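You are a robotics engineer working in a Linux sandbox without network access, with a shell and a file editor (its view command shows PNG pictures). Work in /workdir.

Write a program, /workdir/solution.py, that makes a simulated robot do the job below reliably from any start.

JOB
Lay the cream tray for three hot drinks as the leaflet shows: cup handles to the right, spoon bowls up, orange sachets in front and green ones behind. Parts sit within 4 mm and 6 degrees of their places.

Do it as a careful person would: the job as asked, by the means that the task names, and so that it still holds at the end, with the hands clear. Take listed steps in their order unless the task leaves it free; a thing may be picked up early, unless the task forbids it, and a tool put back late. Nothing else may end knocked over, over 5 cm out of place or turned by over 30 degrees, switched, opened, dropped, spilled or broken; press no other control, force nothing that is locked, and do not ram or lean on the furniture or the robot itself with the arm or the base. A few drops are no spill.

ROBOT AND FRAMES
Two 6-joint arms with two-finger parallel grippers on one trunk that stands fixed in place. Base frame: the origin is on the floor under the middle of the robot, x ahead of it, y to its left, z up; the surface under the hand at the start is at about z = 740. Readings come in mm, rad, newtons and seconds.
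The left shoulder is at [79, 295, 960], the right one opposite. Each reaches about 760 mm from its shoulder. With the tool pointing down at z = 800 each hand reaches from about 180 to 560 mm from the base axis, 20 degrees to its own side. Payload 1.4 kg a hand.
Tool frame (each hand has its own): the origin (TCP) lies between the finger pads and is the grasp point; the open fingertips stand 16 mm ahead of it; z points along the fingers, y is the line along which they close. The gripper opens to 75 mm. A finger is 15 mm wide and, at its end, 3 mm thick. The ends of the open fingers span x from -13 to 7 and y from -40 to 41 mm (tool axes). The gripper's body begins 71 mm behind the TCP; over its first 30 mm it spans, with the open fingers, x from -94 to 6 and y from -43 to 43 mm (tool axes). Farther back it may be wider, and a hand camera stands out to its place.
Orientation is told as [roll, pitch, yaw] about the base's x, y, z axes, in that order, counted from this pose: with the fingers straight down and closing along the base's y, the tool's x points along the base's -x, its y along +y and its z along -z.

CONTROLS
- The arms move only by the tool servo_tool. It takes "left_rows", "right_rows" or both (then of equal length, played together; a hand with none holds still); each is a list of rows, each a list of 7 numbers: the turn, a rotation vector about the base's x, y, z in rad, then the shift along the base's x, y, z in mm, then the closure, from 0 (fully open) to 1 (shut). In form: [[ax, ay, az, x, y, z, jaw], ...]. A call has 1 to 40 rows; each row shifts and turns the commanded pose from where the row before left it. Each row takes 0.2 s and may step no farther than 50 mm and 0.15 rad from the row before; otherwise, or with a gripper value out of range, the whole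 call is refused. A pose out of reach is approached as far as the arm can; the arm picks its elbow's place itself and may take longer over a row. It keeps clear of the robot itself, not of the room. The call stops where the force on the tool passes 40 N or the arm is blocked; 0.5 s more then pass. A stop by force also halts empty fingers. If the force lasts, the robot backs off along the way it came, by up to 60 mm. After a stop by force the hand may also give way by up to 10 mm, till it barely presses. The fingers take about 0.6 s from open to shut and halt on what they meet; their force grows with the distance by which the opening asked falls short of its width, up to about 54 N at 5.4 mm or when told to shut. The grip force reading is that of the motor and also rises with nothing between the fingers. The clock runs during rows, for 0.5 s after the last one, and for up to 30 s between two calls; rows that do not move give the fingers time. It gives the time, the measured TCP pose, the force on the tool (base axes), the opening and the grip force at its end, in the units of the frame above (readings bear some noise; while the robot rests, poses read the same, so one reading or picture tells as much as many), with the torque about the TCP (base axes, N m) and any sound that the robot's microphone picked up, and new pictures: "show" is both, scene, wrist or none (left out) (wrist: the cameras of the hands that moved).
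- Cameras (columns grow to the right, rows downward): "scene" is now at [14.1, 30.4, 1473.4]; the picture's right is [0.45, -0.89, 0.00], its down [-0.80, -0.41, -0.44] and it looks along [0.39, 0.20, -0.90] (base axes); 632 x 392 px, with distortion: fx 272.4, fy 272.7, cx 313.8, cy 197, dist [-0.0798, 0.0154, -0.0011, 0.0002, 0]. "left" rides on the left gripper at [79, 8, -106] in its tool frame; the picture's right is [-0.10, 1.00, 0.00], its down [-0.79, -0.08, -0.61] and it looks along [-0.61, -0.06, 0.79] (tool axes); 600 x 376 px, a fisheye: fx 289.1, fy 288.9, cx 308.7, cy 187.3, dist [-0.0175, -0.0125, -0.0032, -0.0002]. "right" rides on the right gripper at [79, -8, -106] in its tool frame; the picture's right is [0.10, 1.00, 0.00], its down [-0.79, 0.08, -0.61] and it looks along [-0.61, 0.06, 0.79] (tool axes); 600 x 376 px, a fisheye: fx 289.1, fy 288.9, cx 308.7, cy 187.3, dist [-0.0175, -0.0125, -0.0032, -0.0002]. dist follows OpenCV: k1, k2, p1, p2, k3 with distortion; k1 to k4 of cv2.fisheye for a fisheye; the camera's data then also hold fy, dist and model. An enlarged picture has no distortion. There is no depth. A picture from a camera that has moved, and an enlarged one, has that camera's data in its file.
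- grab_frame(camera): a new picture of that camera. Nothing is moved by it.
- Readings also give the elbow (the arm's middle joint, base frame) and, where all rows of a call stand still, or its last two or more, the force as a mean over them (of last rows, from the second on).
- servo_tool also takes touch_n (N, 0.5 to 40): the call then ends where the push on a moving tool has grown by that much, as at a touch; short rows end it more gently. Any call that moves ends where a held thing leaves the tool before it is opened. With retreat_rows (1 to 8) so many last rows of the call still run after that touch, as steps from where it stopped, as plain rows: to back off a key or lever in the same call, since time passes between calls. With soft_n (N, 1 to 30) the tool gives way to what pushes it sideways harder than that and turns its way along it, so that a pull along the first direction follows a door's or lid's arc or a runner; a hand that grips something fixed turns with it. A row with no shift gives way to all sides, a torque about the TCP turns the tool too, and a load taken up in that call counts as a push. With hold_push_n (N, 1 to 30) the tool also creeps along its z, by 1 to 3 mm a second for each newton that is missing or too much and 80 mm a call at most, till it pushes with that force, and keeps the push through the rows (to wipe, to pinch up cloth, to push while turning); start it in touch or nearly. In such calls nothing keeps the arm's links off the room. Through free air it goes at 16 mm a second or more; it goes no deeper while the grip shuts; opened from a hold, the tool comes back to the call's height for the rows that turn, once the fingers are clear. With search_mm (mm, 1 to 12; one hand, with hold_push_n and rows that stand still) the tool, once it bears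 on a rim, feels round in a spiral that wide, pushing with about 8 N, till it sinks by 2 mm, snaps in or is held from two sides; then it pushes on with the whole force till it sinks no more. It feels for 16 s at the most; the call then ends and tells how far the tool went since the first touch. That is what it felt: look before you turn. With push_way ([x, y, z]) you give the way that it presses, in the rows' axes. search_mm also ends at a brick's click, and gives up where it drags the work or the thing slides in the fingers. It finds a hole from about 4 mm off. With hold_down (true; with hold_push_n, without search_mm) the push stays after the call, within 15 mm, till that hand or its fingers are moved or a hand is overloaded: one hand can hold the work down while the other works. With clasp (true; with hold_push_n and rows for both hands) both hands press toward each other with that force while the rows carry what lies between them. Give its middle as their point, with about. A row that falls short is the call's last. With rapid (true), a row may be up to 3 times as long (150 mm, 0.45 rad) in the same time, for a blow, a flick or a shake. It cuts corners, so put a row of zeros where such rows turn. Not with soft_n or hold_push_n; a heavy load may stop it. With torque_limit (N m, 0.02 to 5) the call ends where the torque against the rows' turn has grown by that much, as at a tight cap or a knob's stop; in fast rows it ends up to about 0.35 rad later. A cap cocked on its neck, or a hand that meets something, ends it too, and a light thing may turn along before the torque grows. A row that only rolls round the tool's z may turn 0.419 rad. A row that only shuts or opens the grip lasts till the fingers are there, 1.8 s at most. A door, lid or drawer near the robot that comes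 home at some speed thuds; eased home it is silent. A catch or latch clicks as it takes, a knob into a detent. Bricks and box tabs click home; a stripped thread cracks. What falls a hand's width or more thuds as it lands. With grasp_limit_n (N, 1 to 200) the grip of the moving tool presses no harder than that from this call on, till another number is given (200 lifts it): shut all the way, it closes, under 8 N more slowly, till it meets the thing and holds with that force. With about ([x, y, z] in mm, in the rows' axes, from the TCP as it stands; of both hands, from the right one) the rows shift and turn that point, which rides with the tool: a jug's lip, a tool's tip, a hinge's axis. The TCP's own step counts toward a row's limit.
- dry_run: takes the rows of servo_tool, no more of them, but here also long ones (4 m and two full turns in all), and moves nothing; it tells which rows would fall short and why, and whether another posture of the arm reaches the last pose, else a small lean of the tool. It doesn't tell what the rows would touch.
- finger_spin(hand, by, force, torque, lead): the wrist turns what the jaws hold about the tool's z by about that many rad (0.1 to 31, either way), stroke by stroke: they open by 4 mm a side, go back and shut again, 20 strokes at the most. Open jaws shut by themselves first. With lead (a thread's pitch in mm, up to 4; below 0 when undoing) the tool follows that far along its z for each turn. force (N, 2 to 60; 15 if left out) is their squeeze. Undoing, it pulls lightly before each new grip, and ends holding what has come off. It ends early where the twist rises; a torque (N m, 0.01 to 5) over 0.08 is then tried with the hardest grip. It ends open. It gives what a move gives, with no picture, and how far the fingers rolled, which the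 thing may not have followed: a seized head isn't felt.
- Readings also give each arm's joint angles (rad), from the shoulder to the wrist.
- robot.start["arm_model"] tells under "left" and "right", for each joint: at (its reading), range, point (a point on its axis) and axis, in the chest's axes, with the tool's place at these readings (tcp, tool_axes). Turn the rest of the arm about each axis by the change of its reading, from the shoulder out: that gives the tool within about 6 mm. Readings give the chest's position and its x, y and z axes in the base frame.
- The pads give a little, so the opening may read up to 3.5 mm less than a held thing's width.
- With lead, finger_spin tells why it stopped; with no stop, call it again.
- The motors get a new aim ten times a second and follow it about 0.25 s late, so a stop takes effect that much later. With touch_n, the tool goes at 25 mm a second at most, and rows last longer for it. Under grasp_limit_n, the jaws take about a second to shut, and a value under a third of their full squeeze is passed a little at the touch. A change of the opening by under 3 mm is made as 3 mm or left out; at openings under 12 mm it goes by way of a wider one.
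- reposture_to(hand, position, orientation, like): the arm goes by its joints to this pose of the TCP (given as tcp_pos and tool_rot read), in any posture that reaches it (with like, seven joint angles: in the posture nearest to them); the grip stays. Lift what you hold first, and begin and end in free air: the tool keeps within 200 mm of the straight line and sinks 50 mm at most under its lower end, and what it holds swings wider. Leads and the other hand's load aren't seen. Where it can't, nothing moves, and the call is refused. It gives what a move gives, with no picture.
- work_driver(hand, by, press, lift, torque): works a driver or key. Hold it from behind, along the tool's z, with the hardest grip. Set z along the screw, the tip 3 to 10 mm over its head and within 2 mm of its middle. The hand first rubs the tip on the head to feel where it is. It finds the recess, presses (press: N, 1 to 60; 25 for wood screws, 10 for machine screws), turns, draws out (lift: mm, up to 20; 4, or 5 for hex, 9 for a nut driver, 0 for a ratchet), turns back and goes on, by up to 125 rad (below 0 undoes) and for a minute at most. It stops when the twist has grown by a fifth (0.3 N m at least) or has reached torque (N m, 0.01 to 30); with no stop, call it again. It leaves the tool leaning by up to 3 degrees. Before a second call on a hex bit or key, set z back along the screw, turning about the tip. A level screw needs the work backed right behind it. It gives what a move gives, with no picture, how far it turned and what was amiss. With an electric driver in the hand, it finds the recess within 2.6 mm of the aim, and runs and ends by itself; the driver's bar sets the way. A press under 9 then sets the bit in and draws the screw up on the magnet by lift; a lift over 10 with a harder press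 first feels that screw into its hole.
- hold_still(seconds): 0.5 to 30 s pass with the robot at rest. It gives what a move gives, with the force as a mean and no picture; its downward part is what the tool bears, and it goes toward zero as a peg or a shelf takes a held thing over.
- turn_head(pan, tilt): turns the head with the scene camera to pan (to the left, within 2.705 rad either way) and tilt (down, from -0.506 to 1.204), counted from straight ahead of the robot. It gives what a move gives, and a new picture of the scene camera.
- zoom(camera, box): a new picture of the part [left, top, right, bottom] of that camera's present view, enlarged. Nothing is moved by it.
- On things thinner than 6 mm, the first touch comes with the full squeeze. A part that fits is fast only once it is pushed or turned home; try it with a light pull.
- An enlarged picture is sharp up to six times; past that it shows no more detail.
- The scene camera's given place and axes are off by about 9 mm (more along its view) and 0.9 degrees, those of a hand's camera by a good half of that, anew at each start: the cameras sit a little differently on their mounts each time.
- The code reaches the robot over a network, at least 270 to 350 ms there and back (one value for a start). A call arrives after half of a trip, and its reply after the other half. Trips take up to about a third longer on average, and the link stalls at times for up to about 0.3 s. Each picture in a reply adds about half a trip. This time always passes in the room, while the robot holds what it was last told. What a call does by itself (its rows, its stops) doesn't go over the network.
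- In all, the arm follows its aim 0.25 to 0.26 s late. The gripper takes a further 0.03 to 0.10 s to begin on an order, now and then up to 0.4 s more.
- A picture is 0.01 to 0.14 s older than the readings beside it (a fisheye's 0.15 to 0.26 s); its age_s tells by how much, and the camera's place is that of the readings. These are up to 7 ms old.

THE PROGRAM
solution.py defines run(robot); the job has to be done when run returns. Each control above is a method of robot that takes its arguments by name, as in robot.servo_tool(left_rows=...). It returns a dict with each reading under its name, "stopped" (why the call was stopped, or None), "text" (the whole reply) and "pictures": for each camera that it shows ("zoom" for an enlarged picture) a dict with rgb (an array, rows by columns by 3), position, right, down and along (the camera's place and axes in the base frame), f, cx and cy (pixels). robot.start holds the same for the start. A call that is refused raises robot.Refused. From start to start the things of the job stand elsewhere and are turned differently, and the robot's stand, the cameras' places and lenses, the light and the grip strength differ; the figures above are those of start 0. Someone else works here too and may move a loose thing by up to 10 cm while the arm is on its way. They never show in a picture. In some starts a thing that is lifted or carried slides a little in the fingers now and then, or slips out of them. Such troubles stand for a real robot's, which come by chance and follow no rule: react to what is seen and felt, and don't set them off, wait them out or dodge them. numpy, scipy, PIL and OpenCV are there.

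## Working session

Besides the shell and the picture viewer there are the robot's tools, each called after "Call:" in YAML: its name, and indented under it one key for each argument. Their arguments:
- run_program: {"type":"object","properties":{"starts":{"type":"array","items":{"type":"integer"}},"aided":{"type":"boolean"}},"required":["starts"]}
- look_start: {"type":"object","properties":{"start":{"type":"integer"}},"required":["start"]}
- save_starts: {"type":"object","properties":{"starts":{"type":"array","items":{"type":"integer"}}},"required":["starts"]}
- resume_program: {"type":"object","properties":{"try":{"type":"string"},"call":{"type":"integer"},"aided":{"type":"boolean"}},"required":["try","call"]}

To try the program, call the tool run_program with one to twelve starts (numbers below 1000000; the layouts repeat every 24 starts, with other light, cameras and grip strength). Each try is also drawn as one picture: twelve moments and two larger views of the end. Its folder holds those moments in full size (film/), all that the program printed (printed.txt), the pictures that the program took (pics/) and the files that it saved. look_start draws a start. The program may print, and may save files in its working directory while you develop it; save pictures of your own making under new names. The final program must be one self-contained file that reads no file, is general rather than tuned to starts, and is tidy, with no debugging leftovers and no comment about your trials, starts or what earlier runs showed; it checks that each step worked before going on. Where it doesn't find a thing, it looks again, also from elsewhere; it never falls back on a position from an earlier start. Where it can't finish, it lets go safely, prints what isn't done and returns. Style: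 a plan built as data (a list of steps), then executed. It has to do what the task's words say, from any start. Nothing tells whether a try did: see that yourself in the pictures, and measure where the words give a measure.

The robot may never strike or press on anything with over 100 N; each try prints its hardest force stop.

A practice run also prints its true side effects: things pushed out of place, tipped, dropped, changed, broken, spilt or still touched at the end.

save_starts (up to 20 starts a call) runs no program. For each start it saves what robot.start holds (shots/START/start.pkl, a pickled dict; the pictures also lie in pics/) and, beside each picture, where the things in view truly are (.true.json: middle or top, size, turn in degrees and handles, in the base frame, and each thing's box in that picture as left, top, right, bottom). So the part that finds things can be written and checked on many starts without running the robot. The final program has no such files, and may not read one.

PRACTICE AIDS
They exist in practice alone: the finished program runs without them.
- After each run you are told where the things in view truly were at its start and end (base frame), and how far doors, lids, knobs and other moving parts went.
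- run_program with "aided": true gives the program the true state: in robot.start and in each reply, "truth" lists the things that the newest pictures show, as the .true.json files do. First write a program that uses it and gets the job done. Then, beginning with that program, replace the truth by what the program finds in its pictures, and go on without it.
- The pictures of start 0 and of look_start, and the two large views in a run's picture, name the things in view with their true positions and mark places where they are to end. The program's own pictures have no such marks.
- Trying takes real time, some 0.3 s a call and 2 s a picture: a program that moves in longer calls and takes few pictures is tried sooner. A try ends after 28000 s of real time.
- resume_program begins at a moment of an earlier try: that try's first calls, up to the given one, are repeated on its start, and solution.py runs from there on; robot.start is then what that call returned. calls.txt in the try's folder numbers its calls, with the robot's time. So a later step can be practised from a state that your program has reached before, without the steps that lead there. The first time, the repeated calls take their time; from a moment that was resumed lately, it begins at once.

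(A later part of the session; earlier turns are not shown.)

```bash
cd /workdir; cat src/a_geom.py src/b_arm.py
```

```text
from collections import Counter, defaultdict
from dataclasses import dataclass, replace
from heapq import heappop, heappush
from itertools import product

import cv2
import numpy as np
from scipy.linalg import block_diag
from scipy.ndimage import maximum_filter
from scipy.spatial.distance import cdist
from scipy.spatial.transform import Rotation

# ------------------------------------------------------------------ geometry
# Poses are 4 x 4 matrices, lengths are in mm.

X, Y, Z = np.eye(3)
DEG = np.pi / 180


def unit(v):
    v = np.asarray(v, float)
    return v / np.maximum(np.linalg.norm(v, axis=-1, keepdims=True), 1e-9)


def pose(position=(0, 0, 0), rotation=None):
    T = np.zeros(np.shape(position)[:-1] + (4, 4)) + np.eye(4)
    T[..., :3, 3] = position
    if rotation is not None:
        T[..., :3, :3] = rotation
    return T


def rotvec_matrix(v):
    return cv2.Rodrigues(np.asarray(v, float))[0]


def rotvec(R):
    return Rotation.from_matrix(R[:3, :3]).as_rotvec()


def shift(x=0.0, y=0.0, z=0.0):
    return pose((x, y, z))


def turn(axis, degrees):
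    return pose(rotation=rotvec_matrix(axis * degrees * DEG))


def inverse(T):
    return pose(-T[:3, :3].T @ T[:3, 3], T[:3, :3].T)


def apply(T, points):
    points = np.asarray(points, float)
    return points @ np.swapaxes(T[..., :3, :3], -1, -2) + (T[..., None, :3, 3] if points.ndim > 1 else T[..., :3, 3])


def nudged(T, delta):
    """T shifted by delta[:3] (mm) and turned about its own origin by delta[3:] (degrees), in outer axes."""
    return pose(T[:3, 3] + delta[:3], rotvec_matrix(np.asarray(delta[3:]) * DEG) @ T[:3, :3])


def difference(A, B):
    """The delta for which nudged(B, delta) is A."""
    return np.r_[A[:3, 3] - B[:3, 3], rotvec(A[:3, :3] @ B[:3, :3].T) / DEG]


def yaw_of(T):
    return np.arctan2(T[1, 0] - T[0, 1], T[0, 0] + T[1, 1]) / DEG


def tilt_of(T):
    return np.arccos(np.clip(T[2, 2], -1, 1)) / DEG


def wrap(degrees, period=360.0):
    return (degrees + period / 2) % period - period / 2


def upright(x, y, z, yaw=0.0):
    return shift(x, y, z) @ turn(Z, yaw)


def norm(v):
    return float(np.linalg.norm(v))

def note(*words):
    pass

def record(*things):
    pass


# ------------------------------------------------------------------ arm kinematics

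DOWN = pose(rotation=np.diag([-1.0, 1.0, -1.0]))
LIMITS = np.array([[-2.3, 2.3], [-1.45, 1.97], [0.5, 2.95], [-1.46, 1.46], [0.3, 2.84], [-1.98, 1.98]])
UPPER_ARM, FOREARM, FOREARM_BEND, WRIST_LINK = 264.0, np.hypot(60, 245), np.arctan2(60, 245), 74.0
WRIST_IN_TOOL = np.array([-44.0, 0.0, -166.3])

LINK_MASSES = ((1, (80, 0, 1090), 1.2), (2, (50, 0, 1350), 1.0), (3, (0, 0, 1520), 0.45), (4, (20, -10, 1543), 0.4),
               (5, (25, -80, 1543), 0.7))
ARM_SPHERES = {0: [(70, 0, 930, 55)],
               1: [(80, 0, z, 48) for z in range(970, 1230, 42)],
               2: [(70, 0, 1240, 52), (25, 0, 1280, 45)] + [(20, 0, z, 40) for z in range(1315, 1480, 38)],
               3: [(-5, 0, 1505, 36), (-35, 0, 1543, 38)],
               4: [(20, 0, 1543, 38)]}


def hand_spheres(width, side):
    """Spheres (x, y, z, radius) that fill the gripper and its camera, in the tool frame."""
    balls = []
    for z, back, thickness in ((14, -6, 3), (9, -10, 4), (3, -15, 5.2), (-4, -21, 6.2), (-12, -29, 7.6), (-21, -37, 11),
                               (-31, -46, 15), (-42, -62, 20), (-56, -92, 23.5)):
        r = thickness / 2
        for x in np.linspace(back + r, 6.3 - r, int(np.ceil((6.3 - back) / max(5, thickness))) + (z < -25)):
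            balls += [(x, s * (width / 2 + r), z, r) for s in (1, -1)]
    balls += [(x, y, -76, 15) for x in np.linspace(-82, -7, 5) for y in np.linspace(-29, 29, 4)]
    balls += [(-44, 0, z, 31) for z in (-103, -130)] + [(-82, 0, -98, 16)]
    balls += [(x, 0, -119, 11) for x in range(-5, 70, 16)] + [(83, 8 * side, -119, 24)]
    return np.array(balls, float)


def moved_spheres(T, spheres):
    centres = apply(T, spheres[:, :3])
    return np.concatenate([centres, np.broadcast_to(spheres[:, 3:], centres[..., :1].shape)], -1)


class Chain:
    """Forward and closed-form inverse kinematics of one arm; side is 1 for the left one, -1 for the right."""

    def __init__(self, side):
        self.side = side
        self.points = np.array([[60, 0, 919], [80, 0, 960], [80, 0, 1224], [20, 0, 1469], [20, 0, 1543],
                                [20, 0, 1543]]) + 300.0 * side * Y
        self.axes = np.array([-side * Z, Y, Y, Y, -side * X, Y])
        self.generators = [np.cross(np.eye(3), axis) for axis in self.axes]
        self.rest = pose((64, 133.7 * side, 1543), np.array([X, -side * Z, side * Y]))

    def links(self, q):
        """The motion of each link from its place at zero angles, for angles (..., 6)."""
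        T, moves = np.eye(4), []
        for i, (point, K) in enumerate(zip(self.points, self.generators)):
            angle = np.asarray(q)[..., i, None, None]
            R = np.eye(3) + np.sin(angle) * K + (1 - np.cos(angle)) * (K @ K)
            T = T @ pose(point - R @ point, R)
            moves.append(T)
        return moves

    def tool(self, q):
        return self.links(q)[-1] @ self.rest

    def spheres(self, q):
        """Spheres (x, y, z, radius) that fill the arm up to the wrist."""
        moves = self.links(q)
        return np.concatenate([moved_spheres(moves[link], np.array(balls, float) + [0, 300 * self.side, 0, 0])
                               for link, balls in ARM_SPHERES.items()], -2)

    def weight_torques(self, q):
        moves, torques = self.links(q), np.zeros(np.shape(q))
        for link, centre, mass in LINK_MASSES:
            at = apply(moves[link], np.multiply(centre, [1, self.side, 1]) + 300 * self.side * Y)
            for j in range(1, link + 1):
                lever, axis = (at - apply(moves[j], self.points[j])) / 1000, moves[j][..., :3, :3] @ self.axes[j]
                torques[..., j] += 9.81 * mass * (axis[..., 1] * lever[..., 0] - axis[..., 0] * lever[..., 1])
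        return torques

    def joints(self, T):
        """Joint angles for tool poses (..., 4, 4); for one out of reach the elbow is straight."""
        R, s = T[..., :3, :3], self.side
        wrist = T[..., :3, 3] + R @ WRIST_IN_TOOL - [60, 300 * s, 960]
        heading = np.arctan2(wrist[..., 1], wrist[..., 0])
        out = np.stack([np.cos(heading), np.sin(heading), 0 * heading], -1)
        across = np.cross(Z, out)
        z = R[..., 2]
        z_out = (z * out).sum(-1)
        pitch = np.arctan2(z_out, z[..., 2]) % (2 * np.pi)
        yaw = np.arctan2(np.hypot(z_out, z[..., 2]), -s * (z * across).sum(-1))
        r = (wrist * out).sum(-1) - 20 - WRIST_LINK * np.sin(pitch)
        h = wrist[..., 2] - WRIST_LINK * np.cos(pitch)
        span = np.hypot(r, h)
        bend = np.arccos(np.clip((span ** 2 - UPPER_ARM ** 2 - FOREARM ** 2) / (2 * UPPER_ARM * FOREARM), -1, 1))
        shoulder = np.arctan2(r, h) - np.arctan2(FOREARM * np.sin(bend), UPPER_ARM + FOREARM * np.cos(bend))
        elbow = bend + FOREARM_BEND
        x0 = np.cos(pitch)[..., None] * out - np.sin(pitch)[..., None] * Z
        roll = -s * np.arctan2((R[..., 0] * np.cross(z, x0)).sum(-1), (R[..., 0] * x0).sum(-1))
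        return np.stack([-s * heading, shoulder, elbow, pitch - shoulder - elbow, yaw, roll], -1)


# The readings come from the motors. What lies between them and the true hand is estimated from the hand camera:
# joint offsets, place of the arm's base, camera mount, sag under weight, backlash, and a rest that fades with motion.
OFFSET, BASE, MOUNT, SAG, BACKLASH, REST = (slice(6 * i, 6 * i + 6) for i in range(6))
ERROR_MEAN = np.r_[np.zeros(18), 0, 0.02, 0.09, 0.35, 0.3, 0, -.09, -.05, 0, -.05, -.11, -.12, np.zeros(6)]
REST_SPREAD = np.array([0.7, 0.7, 0.6, 0.12, 0.12, 0.14])
ERROR_SPREAD = np.r_[1.0, 1.2, 1.2, 2.5, 2.0, 2.5, 12, 12, 5, 0.6, 0.7, 0.8, 5, 5, 5, 0.2, 0.15, 0.2,
                     1e-3, 0.05, 0.08, 0.25, 0.4, 0.1, np.full(6, 0.04), REST_SPREAD]
FULL_OPENING = 75.0
PARKED = {"left": np.array([-1.7, .25, 1.55, 1.34, 1.57, 0]), "right": np.array([-1.2, .25, 1.55, 1.34, 1.57, 0])}


class Trouble(Exception):
    """Something did not go as planned."""


class Arm:
    """One arm: its readings, the estimate of where its hand truly is, and its motions."""

    def __init__(self, robot, name):
        self.robot, self.name = robot, name
        self.side = 1 if name == "left" else -1
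        self.chain = Chain(self.side)
        s = self.side
        self.drawn_mount = pose((79.5, 8 * s, -106), Rotation.from_matrix(
            np.array([[-.098 * s, .995, 0], [-.788, -.078 * s, -.611], [-.608, -.06 * s, .792]]).T).as_matrix())
        self.errors, self.covariance = ERROR_MEAN.copy(), np.diag(ERROR_SPREAD ** 2)
        self.q, self.play = None, np.zeros(6)
        self.held = self.held_width = self.grip = self.first_grip = None
        self.read(robot.start)
        self.command = self.reading.copy()
        self.closure = float(np.clip(1 - self.width / FULL_OPENING, 0, 1))

    def read(self, reply):
        name = self.name
        rotation = Rotation.from_euler("xyz", reply[name + "_tool_rot"]).as_matrix()
        self.reading = pose(reply[name + "_tcp_pos"], rotation) @ DOWN
        self.width = float(reply[name + "_grip_width"])
        self.force = np.array(reply[name + "_wrist_force"], float)
        q = np.delete(np.array(reply[name + "_joint angles"], float), 2)
        if self.q is not None:
            self.play = np.clip(self.play + (q - self.q) / 0.004, -1, 1)
            keep = np.ones(len(self.errors))
            keep[REST] = np.exp(-norm(q - self.q) / 0.6)
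            self.errors *= keep
            self.covariance *= np.outer(keep, keep)
            self.covariance[REST, REST] += np.diag((1 - keep[REST] ** 2) * REST_SPREAD ** 2)
        self.q = q
        self.update()

    def update(self):
        self.tool = self.true_pose(self.errors, self.chain.weight_torques(self.q))
        if self.held:
            self.held.pose = self.tool @ self.grip

    def base(self, errors):
        foot = shift(60, 300 * self.side, 960)
        return nudged(foot, errors[BASE]) @ inverse(foot)

    def bending(self, errors, torques):
        return DEG * (errors[OFFSET] + errors[SAG] * torques + errors[BACKLASH] * self.play)

    def true_pose(self, errors, torques):
        T = self.base(errors) @ self.chain.tool(self.q + self.bending(errors, torques))
        return nudged(T @ inverse(self.chain.tool(self.q)) @ self.reading, errors[REST])

    def angles(self, T):
        """The angles that the motors read when the tool truly is at these poses."""
        q = self.chain.joints(inverse(self.base(self.errors)) @ T)
        return q - self.bending(self.errors, self.chain.weight_torques(q))

    def tool_at(self, q):
        return self.base(self.errors) @ self.chain.tool(q + self.bending(self.errors, self.chain.weight_torques(q)))

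    @property
    def mount(self):
        return nudged(self.drawn_mount, self.errors[MOUNT])

    @property
    def parked(self):
        return norm(self.q - PARKED[self.name]) < 0.2

    def spheres(self, tool=None):
        """Spheres that fill the arm and the hand as they stand."""
        tool = self.tool if tool is None else tool
        return np.vstack([self.chain.spheres(self.chain.joints(tool)),
                          moved_spheres(tool, hand_spheres(self.width, self.side))])

    def as_read(self, target):
        """The pose that the motors read when the tool truly is at the target."""
        return self.chain.tool(self.angles(nudged(target, -self.errors[REST])))

    def camera_belief(self):
        """The camera's estimated pose, and how it depends on the error parameters."""
        torques = self.chain.weight_torques(self.q)

        def camera(e):
            return self.true_pose(e, torques) @ nudged(self.drawn_mount, e[MOUNT])
        C = camera(self.errors)
        steps = 0.01 * np.eye(len(self.errors))
        return C, np.array([difference(camera(self.errors + d), C) / 0.01 for d in steps]).T

    def learn(self, jacobian, mean, covariance):
        """Take in what a fit found about a quantity that depends on the error parameters as the jacobian tells."""
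        before = jacobian @ self.covariance @ jacobian.T
        gain = self.covariance @ jacobian.T @ np.linalg.inv(before)
        self.errors = self.errors + gain @ mean
        self.covariance = self.covariance - gain @ (before - covariance) @ gain.T
        self.update()

    def check_grip(self):
        """Fingers that have shut farther than the held thing allows have lost it."""
        if self.held and self.closure == 1 and self.width < self.held_width - max(1.7, self.held_width / 6):
            thing, self.held = self.held, None
            thing.lose()
            self.command = self.reading.copy()
            raise Trouble(f"the {thing.name} slipped from the {self.name} hand")

    def play_rows(self, commands, rest=1, **options):
        """Lead the commanded pose through these poses, one row each."""
        commands = list(commands)
        commands += [commands[-1] if commands else self.command] * rest
        for first in range(0, len(commands), 40):
            rows = []
            for T in commands[first:first + 40]:
                d = difference(T, self.command)
                rows.append([float(v) for v in (*d[3:] * DEG, *d[:3], self.closure)])
                self.command = T
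            reply = self.robot.servo_tool(**{self.name + "_rows": rows}, **options)
            self.read(reply)
            self.check_grip()
            short = [v for k, v in reply.items() if k.startswith(self.name + " hand") and isinstance(v, str)]
            if reply["stopped"] or short:
                self.command = self.reading.copy()
                raise Trouble(f"the {self.name} arm stopped: {reply['stopped'] or short[0]}")
        return reply

    def follow(self, poses, pace, rest=1, **options):
        """Lead the commanded pose along these poses at up to pace mm a row, easing in and out."""
        poses = [self.command, *poses]
        gaps = [difference(b, a) for a, b in zip(poses, poses[1:])]
        turns = np.abs(np.diff(self.chain.joints(np.array(poses)), axis=0)).max(1)
        lengths = [max(norm(d[:3]), 6 * norm(d[3:]), 200 * a, 1e-6) for d, a in zip(gaps, turns)]
        marks, speeds = np.r_[0, np.cumsum(lengths)], np.zeros(0)
        while speeds.sum() * pace < marks[-1]:
            rising = np.arange(len(speeds) + 1) + 1
            speeds = np.minimum(1, np.minimum(rising, rising[::-1]) / 3)
        commands = []
        for s in np.cumsum(speeds) / speeds.sum() * marks[-1]:
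            i = min(np.searchsorted(marks, s) - 1, len(gaps) - 1)
            commands.append(nudged(poses[i], gaps[i] * (s - marks[i]) / lengths[i]))
        self.play_rows(commands, rest, **options)

    def swing(self, postures, pace=36.0):
        """Go through these angles of the motors, all joints together."""
        postures = [self.chain.joints(self.command), *postures]
        self.follow(self.chain.tool(np.vstack([np.linspace(a, b, 13)[1:] for a, b in zip(postures, postures[1:])])), pace)

    def miss(self, target, point=(0, 0, 0)):
        """What this point of the tool still lacks of its place when the tool is at the target."""
        return difference(target @ shift(*point), self.tool @ shift(*point))

    def step(self, target, pace=10.0):
        """The soft joints trail their command: move and turn it on by what the tool still lacks of the target."""
        self.follow([nudged(self.command, difference(self.as_read(target), self.as_read(self.tool)))], pace)

    def creep(self, target, start, end, stride, point=(0, 0, 0), gain=(0.6, 0.6, 0.6)):
        """Follow target(s) from start to end in short steps, each of which makes up for part of the point's miss.

        The turn is left alone: the wrist's joints stick and slip when they are told to make small moves.
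        """
        marks = np.linspace(start, end, max(int(np.ceil(abs(end - start) / stride)), 1) + 1)
        for a, b in zip(marks, marks[1:]):
            move = difference(target(b), target(a)) + np.r_[gain * self.miss(target(a), point)[:3], 0, 0, 0]
            self.follow([nudged(self.command, move)], max(6.0, stride))

    def settle(self, target, point=(0, 0, 0), within=0.7):
        for _ in range(4):
            if norm(self.miss(target, point)[:3] * [1, 1, 0.5]) > within:
                self.creep(lambda _: target, 0, 0, 1, point)

    def open_to(self, width, rise=0.0):
        self.closure = float(np.clip(1 - width / FULL_OPENING, 0, 1))
        if abs(self.width - width) > 2:
            self.play_rows([self.command, shift(z=rise) @ self.command], 1)

    def squeeze(self, newtons):
        self.closure = 1.0
        self.play_rows([], 5, grasp_limit_n=newtons)
```

```bash
cd /workdir; cat src/c_view.py
```

```text
# ------------------------------------------------------------------ pictures and edge fitting

class View:
    """One picture with its lens, the pose of its camera, and the arm that carries the camera, if one does."""

    def __init__(self, picture, camera=None, arm=None):
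        self.rgb = np.asarray(picture["rgb"], np.float32)
        self.height, self.width = self.rgb.shape[:2]
        axes = np.array([picture["right"], picture["down"], picture["along"]], float).T
        self.pose = pose(picture["position"], Rotation.from_matrix(axes).as_matrix()) if camera is None else camera
        self.arm, self.gradients = arm, {}
        self.focal = np.array([picture["f"], picture.get("fy", picture["f"])], float)
        self.centre = np.array([picture["cx"], picture["cy"]], float) - 0.5
        self.fisheye = picture.get("model") == "fisheye"
        self.dist = np.asarray(picture.get("dist", np.zeros(5)), float)

    def project(self, P):
        """Camera coordinates to pixels; what lies out of the lens's field gets far-off pixels."""
        k, xy, z = self.dist, P[..., :2], P[..., 2:]
        if self.fisheye:
            r = np.maximum(np.hypot(xy[..., :1], xy[..., 1:]), 1e-9)
            t = np.minimum(np.arctan2(r, z), 1.5)
            t2 = t * t
            xy = xy / r * t * (1 + t2 * (k[0] + t2 * (k[1] + t2 * (k[2] + t2 * k[3]))))
        else:
            xy = xy / np.maximum(z, 1.0)
        if k.any() and not self.fisheye:
            r2 = np.minimum((xy * xy).sum(-1, keepdims=True), 3.0)
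            x, y = xy[..., :1], xy[..., 1:]
            skew = np.concatenate([2 * k[2] * x * y + k[3] * (r2 + 2 * x * x),
                                   k[2] * (r2 + 2 * y * y) + 2 * k[3] * x * y], -1)
            xy = xy * (1 + r2 * (k[0] + r2 * k[1])) + skew
        return xy * self.focal + self.centre

    def pixels(self, points):
        return self.project(apply(inverse(self.pose), points))

    def rays(self, pixels):
        """Pixels to unit directions in camera coordinates."""
        pixels = np.asarray(pixels, float)
        guess = (pixels - self.centre) / self.focal
        for _ in range(12):
            r = np.maximum(np.linalg.norm(guess, axis=-1, keepdims=True), 1e-9)
            d = (np.concatenate([guess / r * np.sin(r), np.cos(r)], -1) if self.fisheye
                 else np.concatenate([guess, np.ones_like(r)], -1))
            guess = guess + (pixels - self.project(100 * d)) / self.focal
        return unit(d)

    def sample(self, pixels, image=None):
        uv = np.asarray(pixels, np.float32)
        flat = uv.reshape(-1, 2)
        padded = np.pad(flat, ((0, -len(flat) % 256), (0, 0))).reshape(-1, 256, 2)
        out = cv2.remap(self.rgb if image is None else image, padded, None, cv2.INTER_LINEAR,
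                        borderMode=cv2.BORDER_REPLICATE)
        return out.reshape(-1, *out.shape[2:])[:len(flat)].reshape(*uv.shape[:-1], *out.shape[2:])

    def gradient(self, kind, blur):
        """For each pixel the way in which an edge of this kind would face outward; its length tends to 1."""
        if (kind, blur) not in self.gradients:
            image = cv2.GaussianBlur(self.rgb, (0, 0), blur) + 10
            light = image.sum(-1, keepdims=True)
            if kind in (ANY, WHITE):
                planes = np.log(image) / 2
            elif kind in (DARK, BLACK, BRIGHT):
                planes = np.log(light) / (-2 if kind == BRIGHT else 2)
            else:
                planes = -(image @ HUES[kind])[..., None] / light
            g = np.stack(np.gradient(planes, axis=(1, 0)), -1) * 3 * blur
            length = np.linalg.norm(g, axis=-1, keepdims=True)
            strongest = length.argmax(2)[:, :, None]
            self.gradients[kind, blur] = np.take_along_axis(g / (0.05 + length), strongest, 2)[:, :, 0].astype(np.float32)
        return self.gradients[kind, blur]

    def shows(self, pixels, border=3):
        u, v = pixels[..., 0], pixels[..., 1]
        inside = (u >= border) & (u < self.width - border) & (v >= border) & (v < self.height - border)
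        return inside & (np.hypot(u - self.centre[0], v - self.centre[1]) < self.focal[0]) if self.fisheye else inside


# What changes across an edge, from its inner to its outer side: anything, the brightness, or the thing's colour.
ANY, DARK, BRIGHT, WHITE, BLACK, RED, GREEN, BLUE, YELLOW, ORANGE, PURPLE = range(11)
COLOURS = {"white": WHITE, "black": BLACK, "red": RED, "green": GREEN, "blue": BLUE, "yellow": YELLOW,
           "orange": ORANGE, "purple": PURPLE}
HUES = np.array([[0, 0, 0]] * 5 + [[1, -.5, -.5], [-.35, 1, -.65], [-.9, -.1, 1], [.75, .25, -1], [1, -.15, -.85],
                                   [.15, -1, .85]], np.float32)


def colour_share(rgb, kind):
    """The share of these samples, which are scaled so that white is about 1, that show the colour."""
    light = rgb.mean(-1)
    chroma = (rgb - light[..., None]) / (3 * light[..., None] + 0.15)
    strength = np.linalg.norm(chroma, axis=-1)
    if kind == WHITE:
        return np.mean((strength < 0.06) & (light > 0.2), -1)
    if kind == BLACK:
        return np.mean((strength < 0.06) & (light < 0.33), -1)
    return np.mean((strength > 0.05) & (chroma @ unit(HUES[kind]) > 0.85 * strength), -1)


@dataclass
class Edges:
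    """Points on a model's edges, with their tangents, outward directions, kinds and weights."""
    at: np.ndarray
    along: np.ndarray
    out: np.ndarray
    kind: np.ndarray
    weight: np.ndarray

    @staticmethod
    def of(at, along, out, kind, weight=1.0):
        n = len(at)
        return Edges(at, np.broadcast_to(along, (n, 3)), np.broadcast_to(out, (n, 3)),
                     np.broadcast_to(kind, n), np.broadcast_to(weight, n).astype(float))

    @staticmethod
    def join(parts):
        return Edges(*(np.concatenate([getattr(p, name) for p in parts]) for name in Edges.__annotations__))

    def __len__(self):
        return len(self.at)

    def __getitem__(self, chosen):
        return Edges(*(getattr(self, name)[chosen] for name in Edges.__annotations__))

    def thinned(self, count):
        return self[np.linspace(0, len(self) - 1, min(count, len(self))).astype(int)]

    def moved(self, T):
        R = T[:3, :3].T
        return Edges(apply(T, self.at), self.along @ R, self.out @ R, self.kind, self.weight)


def edge_pixels(view, edges):
    """Pixels and outward unit normals of edges given in the base frame."""
    uv = view.pixels(edges.at)
    tangent = unit(view.pixels(edges.at + 0.3 * edges.along) - uv)
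    normal = tangent[:, ::-1] * [1, -1]
    side = ((view.pixels(edges.at + 0.3 * edges.out) - uv) * normal).sum(1)
    return uv, normal * np.where(side < 0, -1, 1)[:, None]


def edge_strength(inner, outer, kind):
    """How well the colours (edges, samples, 3) on the two sides suit each kind of edge; 0.1 is a plain one."""
    light_in, light_out = inner.sum(-1) + 30, outer.sum(-1) + 30
    hue, kind = HUES[kind][:, None], kind[:, None]
    tint = (inner * hue).sum(-1) / light_in - (outer * hue).sum(-1) / light_out
    rise = (light_out - light_in) / (light_in + light_out)
    change = np.abs(outer - inner).sum(-1) / (light_in + light_out)
    return np.select([(kind == ANY) | (kind == WHITE), (kind == DARK) | (kind == BLACK), kind == BRIGHT],
                     [change, rise, -rise], tint + 0.2 * change)


def find_edges(view, uv, normal, kind, reach):
    """Offset along each normal of the likeliest edge within reach (pixels), and its strength."""
    step = 0.5
    count = int(np.ceil(reach / step)) + 3
    offsets = np.arange(-count, count + 1) * step
    line = uv[:, None] + offsets[:, None] * normal[:, None]
    across = normal[:, None, ::-1] * [1, -1]
    profile = sum(view.sample(line + s * across) for s in (-1.5, -.5, .5, 1.5)) / 4
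    strength = edge_strength(profile[:, :-4], profile[:, 4:], kind)
    slope = np.linalg.norm(profile[:, 4:] - profile[:, :-4], axis=-1)
    offsets = offsets[2:-2]
    peak = (slope[:, 1:-1] >= slope[:, :-2]) & (slope[:, 1:-1] > slope[:, 2:])
    merit = np.sqrt(np.maximum(strength[:, 1:-1], 0)) * peak * np.exp(-0.5 * (offsets[1:-1] / reach) ** 2)
    best = merit.argmax(1) + 1
    rows = np.arange(len(uv))
    a, b, c = slope[rows, best - 1], slope[rows, best], slope[rows, best + 1]
    fine = np.clip(0.5 * (a - c) / np.minimum(a - 2 * b + c, -1e-6), -.5, .5)
    return offsets[best] + fine * step, np.where(merit.max(1) > 0, strength[rows, best], 0)


def edge_merit(view, uv, normal, kind, blur):
    """How well edges would suit the picture at the pixels (edges, trials, 2): a change across and none along."""
    merit = np.zeros(uv.shape[:2])
    for k in np.unique(kind):
        g, n = view.sample(uv[kind == k], view.gradient(k, blur)), normal[kind == k, None]
        across = g[..., 0] * n[..., 0] + g[..., 1] * n[..., 1]
        along = g[..., 0] * n[..., 1] - g[..., 1] * n[..., 0]
        merit[kind == k] = (np.abs(across) if k in (ANY, WHITE) else across) - 0.8 * np.abs(along)
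    return merit


def best_shift(view, edges, reach):
    """The shift in the picture, within reach (pixels), that brings the edges best onto the picture's."""
    if len(edges) < 8:
        return np.zeros(2)
    edges = edges.thinned(200)
    uv, normal = edge_pixels(view, edges)
    axis = np.arange(-reach, reach + 0.1, 1.5)
    shifts = np.stack(np.meshgrid(axis, axis), -1).reshape(-1, 2)
    at = uv[:, None] + shifts
    merit = edges.weight @ (edge_merit(view, at, normal, edges.kind, 1.2) * view.shows(at, 0))
    return shifts[(merit * (1 - 0.15 * (shifts ** 2).sum(1) / reach ** 2)).argmax()]


@dataclass
class Fit:
    x: np.ndarray
    covariance: np.ndarray
    tally: dict

    def seen(self, thing):
        """How many edge points of the thing should be in view."""
        return self.tally[thing][1]

    def support(self, thing):
        """The share of them that the pictures bear out."""
        return self.tally[thing][0] / max(self.seen(thing), 10)


NEAR, WIDE, VERY_WIDE = (4, 2.5, 1.5), (9, 6, 4, 2.5, 1.5), (14, 12, 9, 6, 4, 2.5, 1.5)


def fit_edges(pairs, outline, assume, prior, reaches, start=None):
    """Find the parameters for which the things' outlines lie on the edges in the views.

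    `pairs` are (view, thing); `outline(view, thing)` gives the visible edges in the thing's frame; `assume(x)` sets
    the poses of views and things for parameters x, whose prior has zero mean and this covariance.
    """
    stiffness = np.linalg.inv(prior)
    x = np.zeros(len(prior)) if start is None else np.array(start, float)
    for reach in reaches:
        probes = []
        for step in 0.01 * np.eye(len(x)):
            assume(x + step)
            probes.append([inverse(view.pose) @ thing.pose for view, thing in pairs])
        assume(x)
        rows, gaps, weights, owners = [np.zeros((0, len(x)))], [[]], [[]], [[]]
        for i, (view, thing) in enumerate(pairs):
            edges = outline(view, thing)
            if len(edges):
                uv, normal = edge_pixels(view, edges.moved(thing.pose))
                gap, strength = find_edges(view, uv, normal, edges.kind, reach)
                moved = view.project(apply(np.array([probe[i] for probe in probes]), edges.at))
                rows.append(((moved - uv) * normal).sum(-1).T / 0.01)
                gaps.append(gap)
                weights.append(edges.weight * np.clip((strength - 0.012) / 0.05, 0, 1))
                owners.append(np.full(len(edges), i))
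        J, gap, weight, owner = np.vstack(rows), *map(np.concatenate, (gaps, weights, owners))
        dx = np.zeros(len(x))
        for scale in reach * np.array([1, .7, .5, .35, .35]):
            w = weight / (1 + ((gap - J @ dx) / scale) ** 2) ** 2 / (1.0 + 0.25 * reach) ** 2
            information = J.T @ (J * w[:, None]) + stiffness
            dx = np.linalg.solve(information, J.T @ (w * gap) - stiffness @ x)
        x = x + dx
    assume(x)
    good = (np.abs(gap - J @ dx) < 1.2) & (weight > 0.12)
    tally = {thing: np.zeros(2) for _, thing in pairs}
    for i, (_, thing) in enumerate(pairs):
        tally[thing] += good[owner == i].sum(), (owner == i).sum()
    return Fit(x, np.linalg.inv(information), tally)
```

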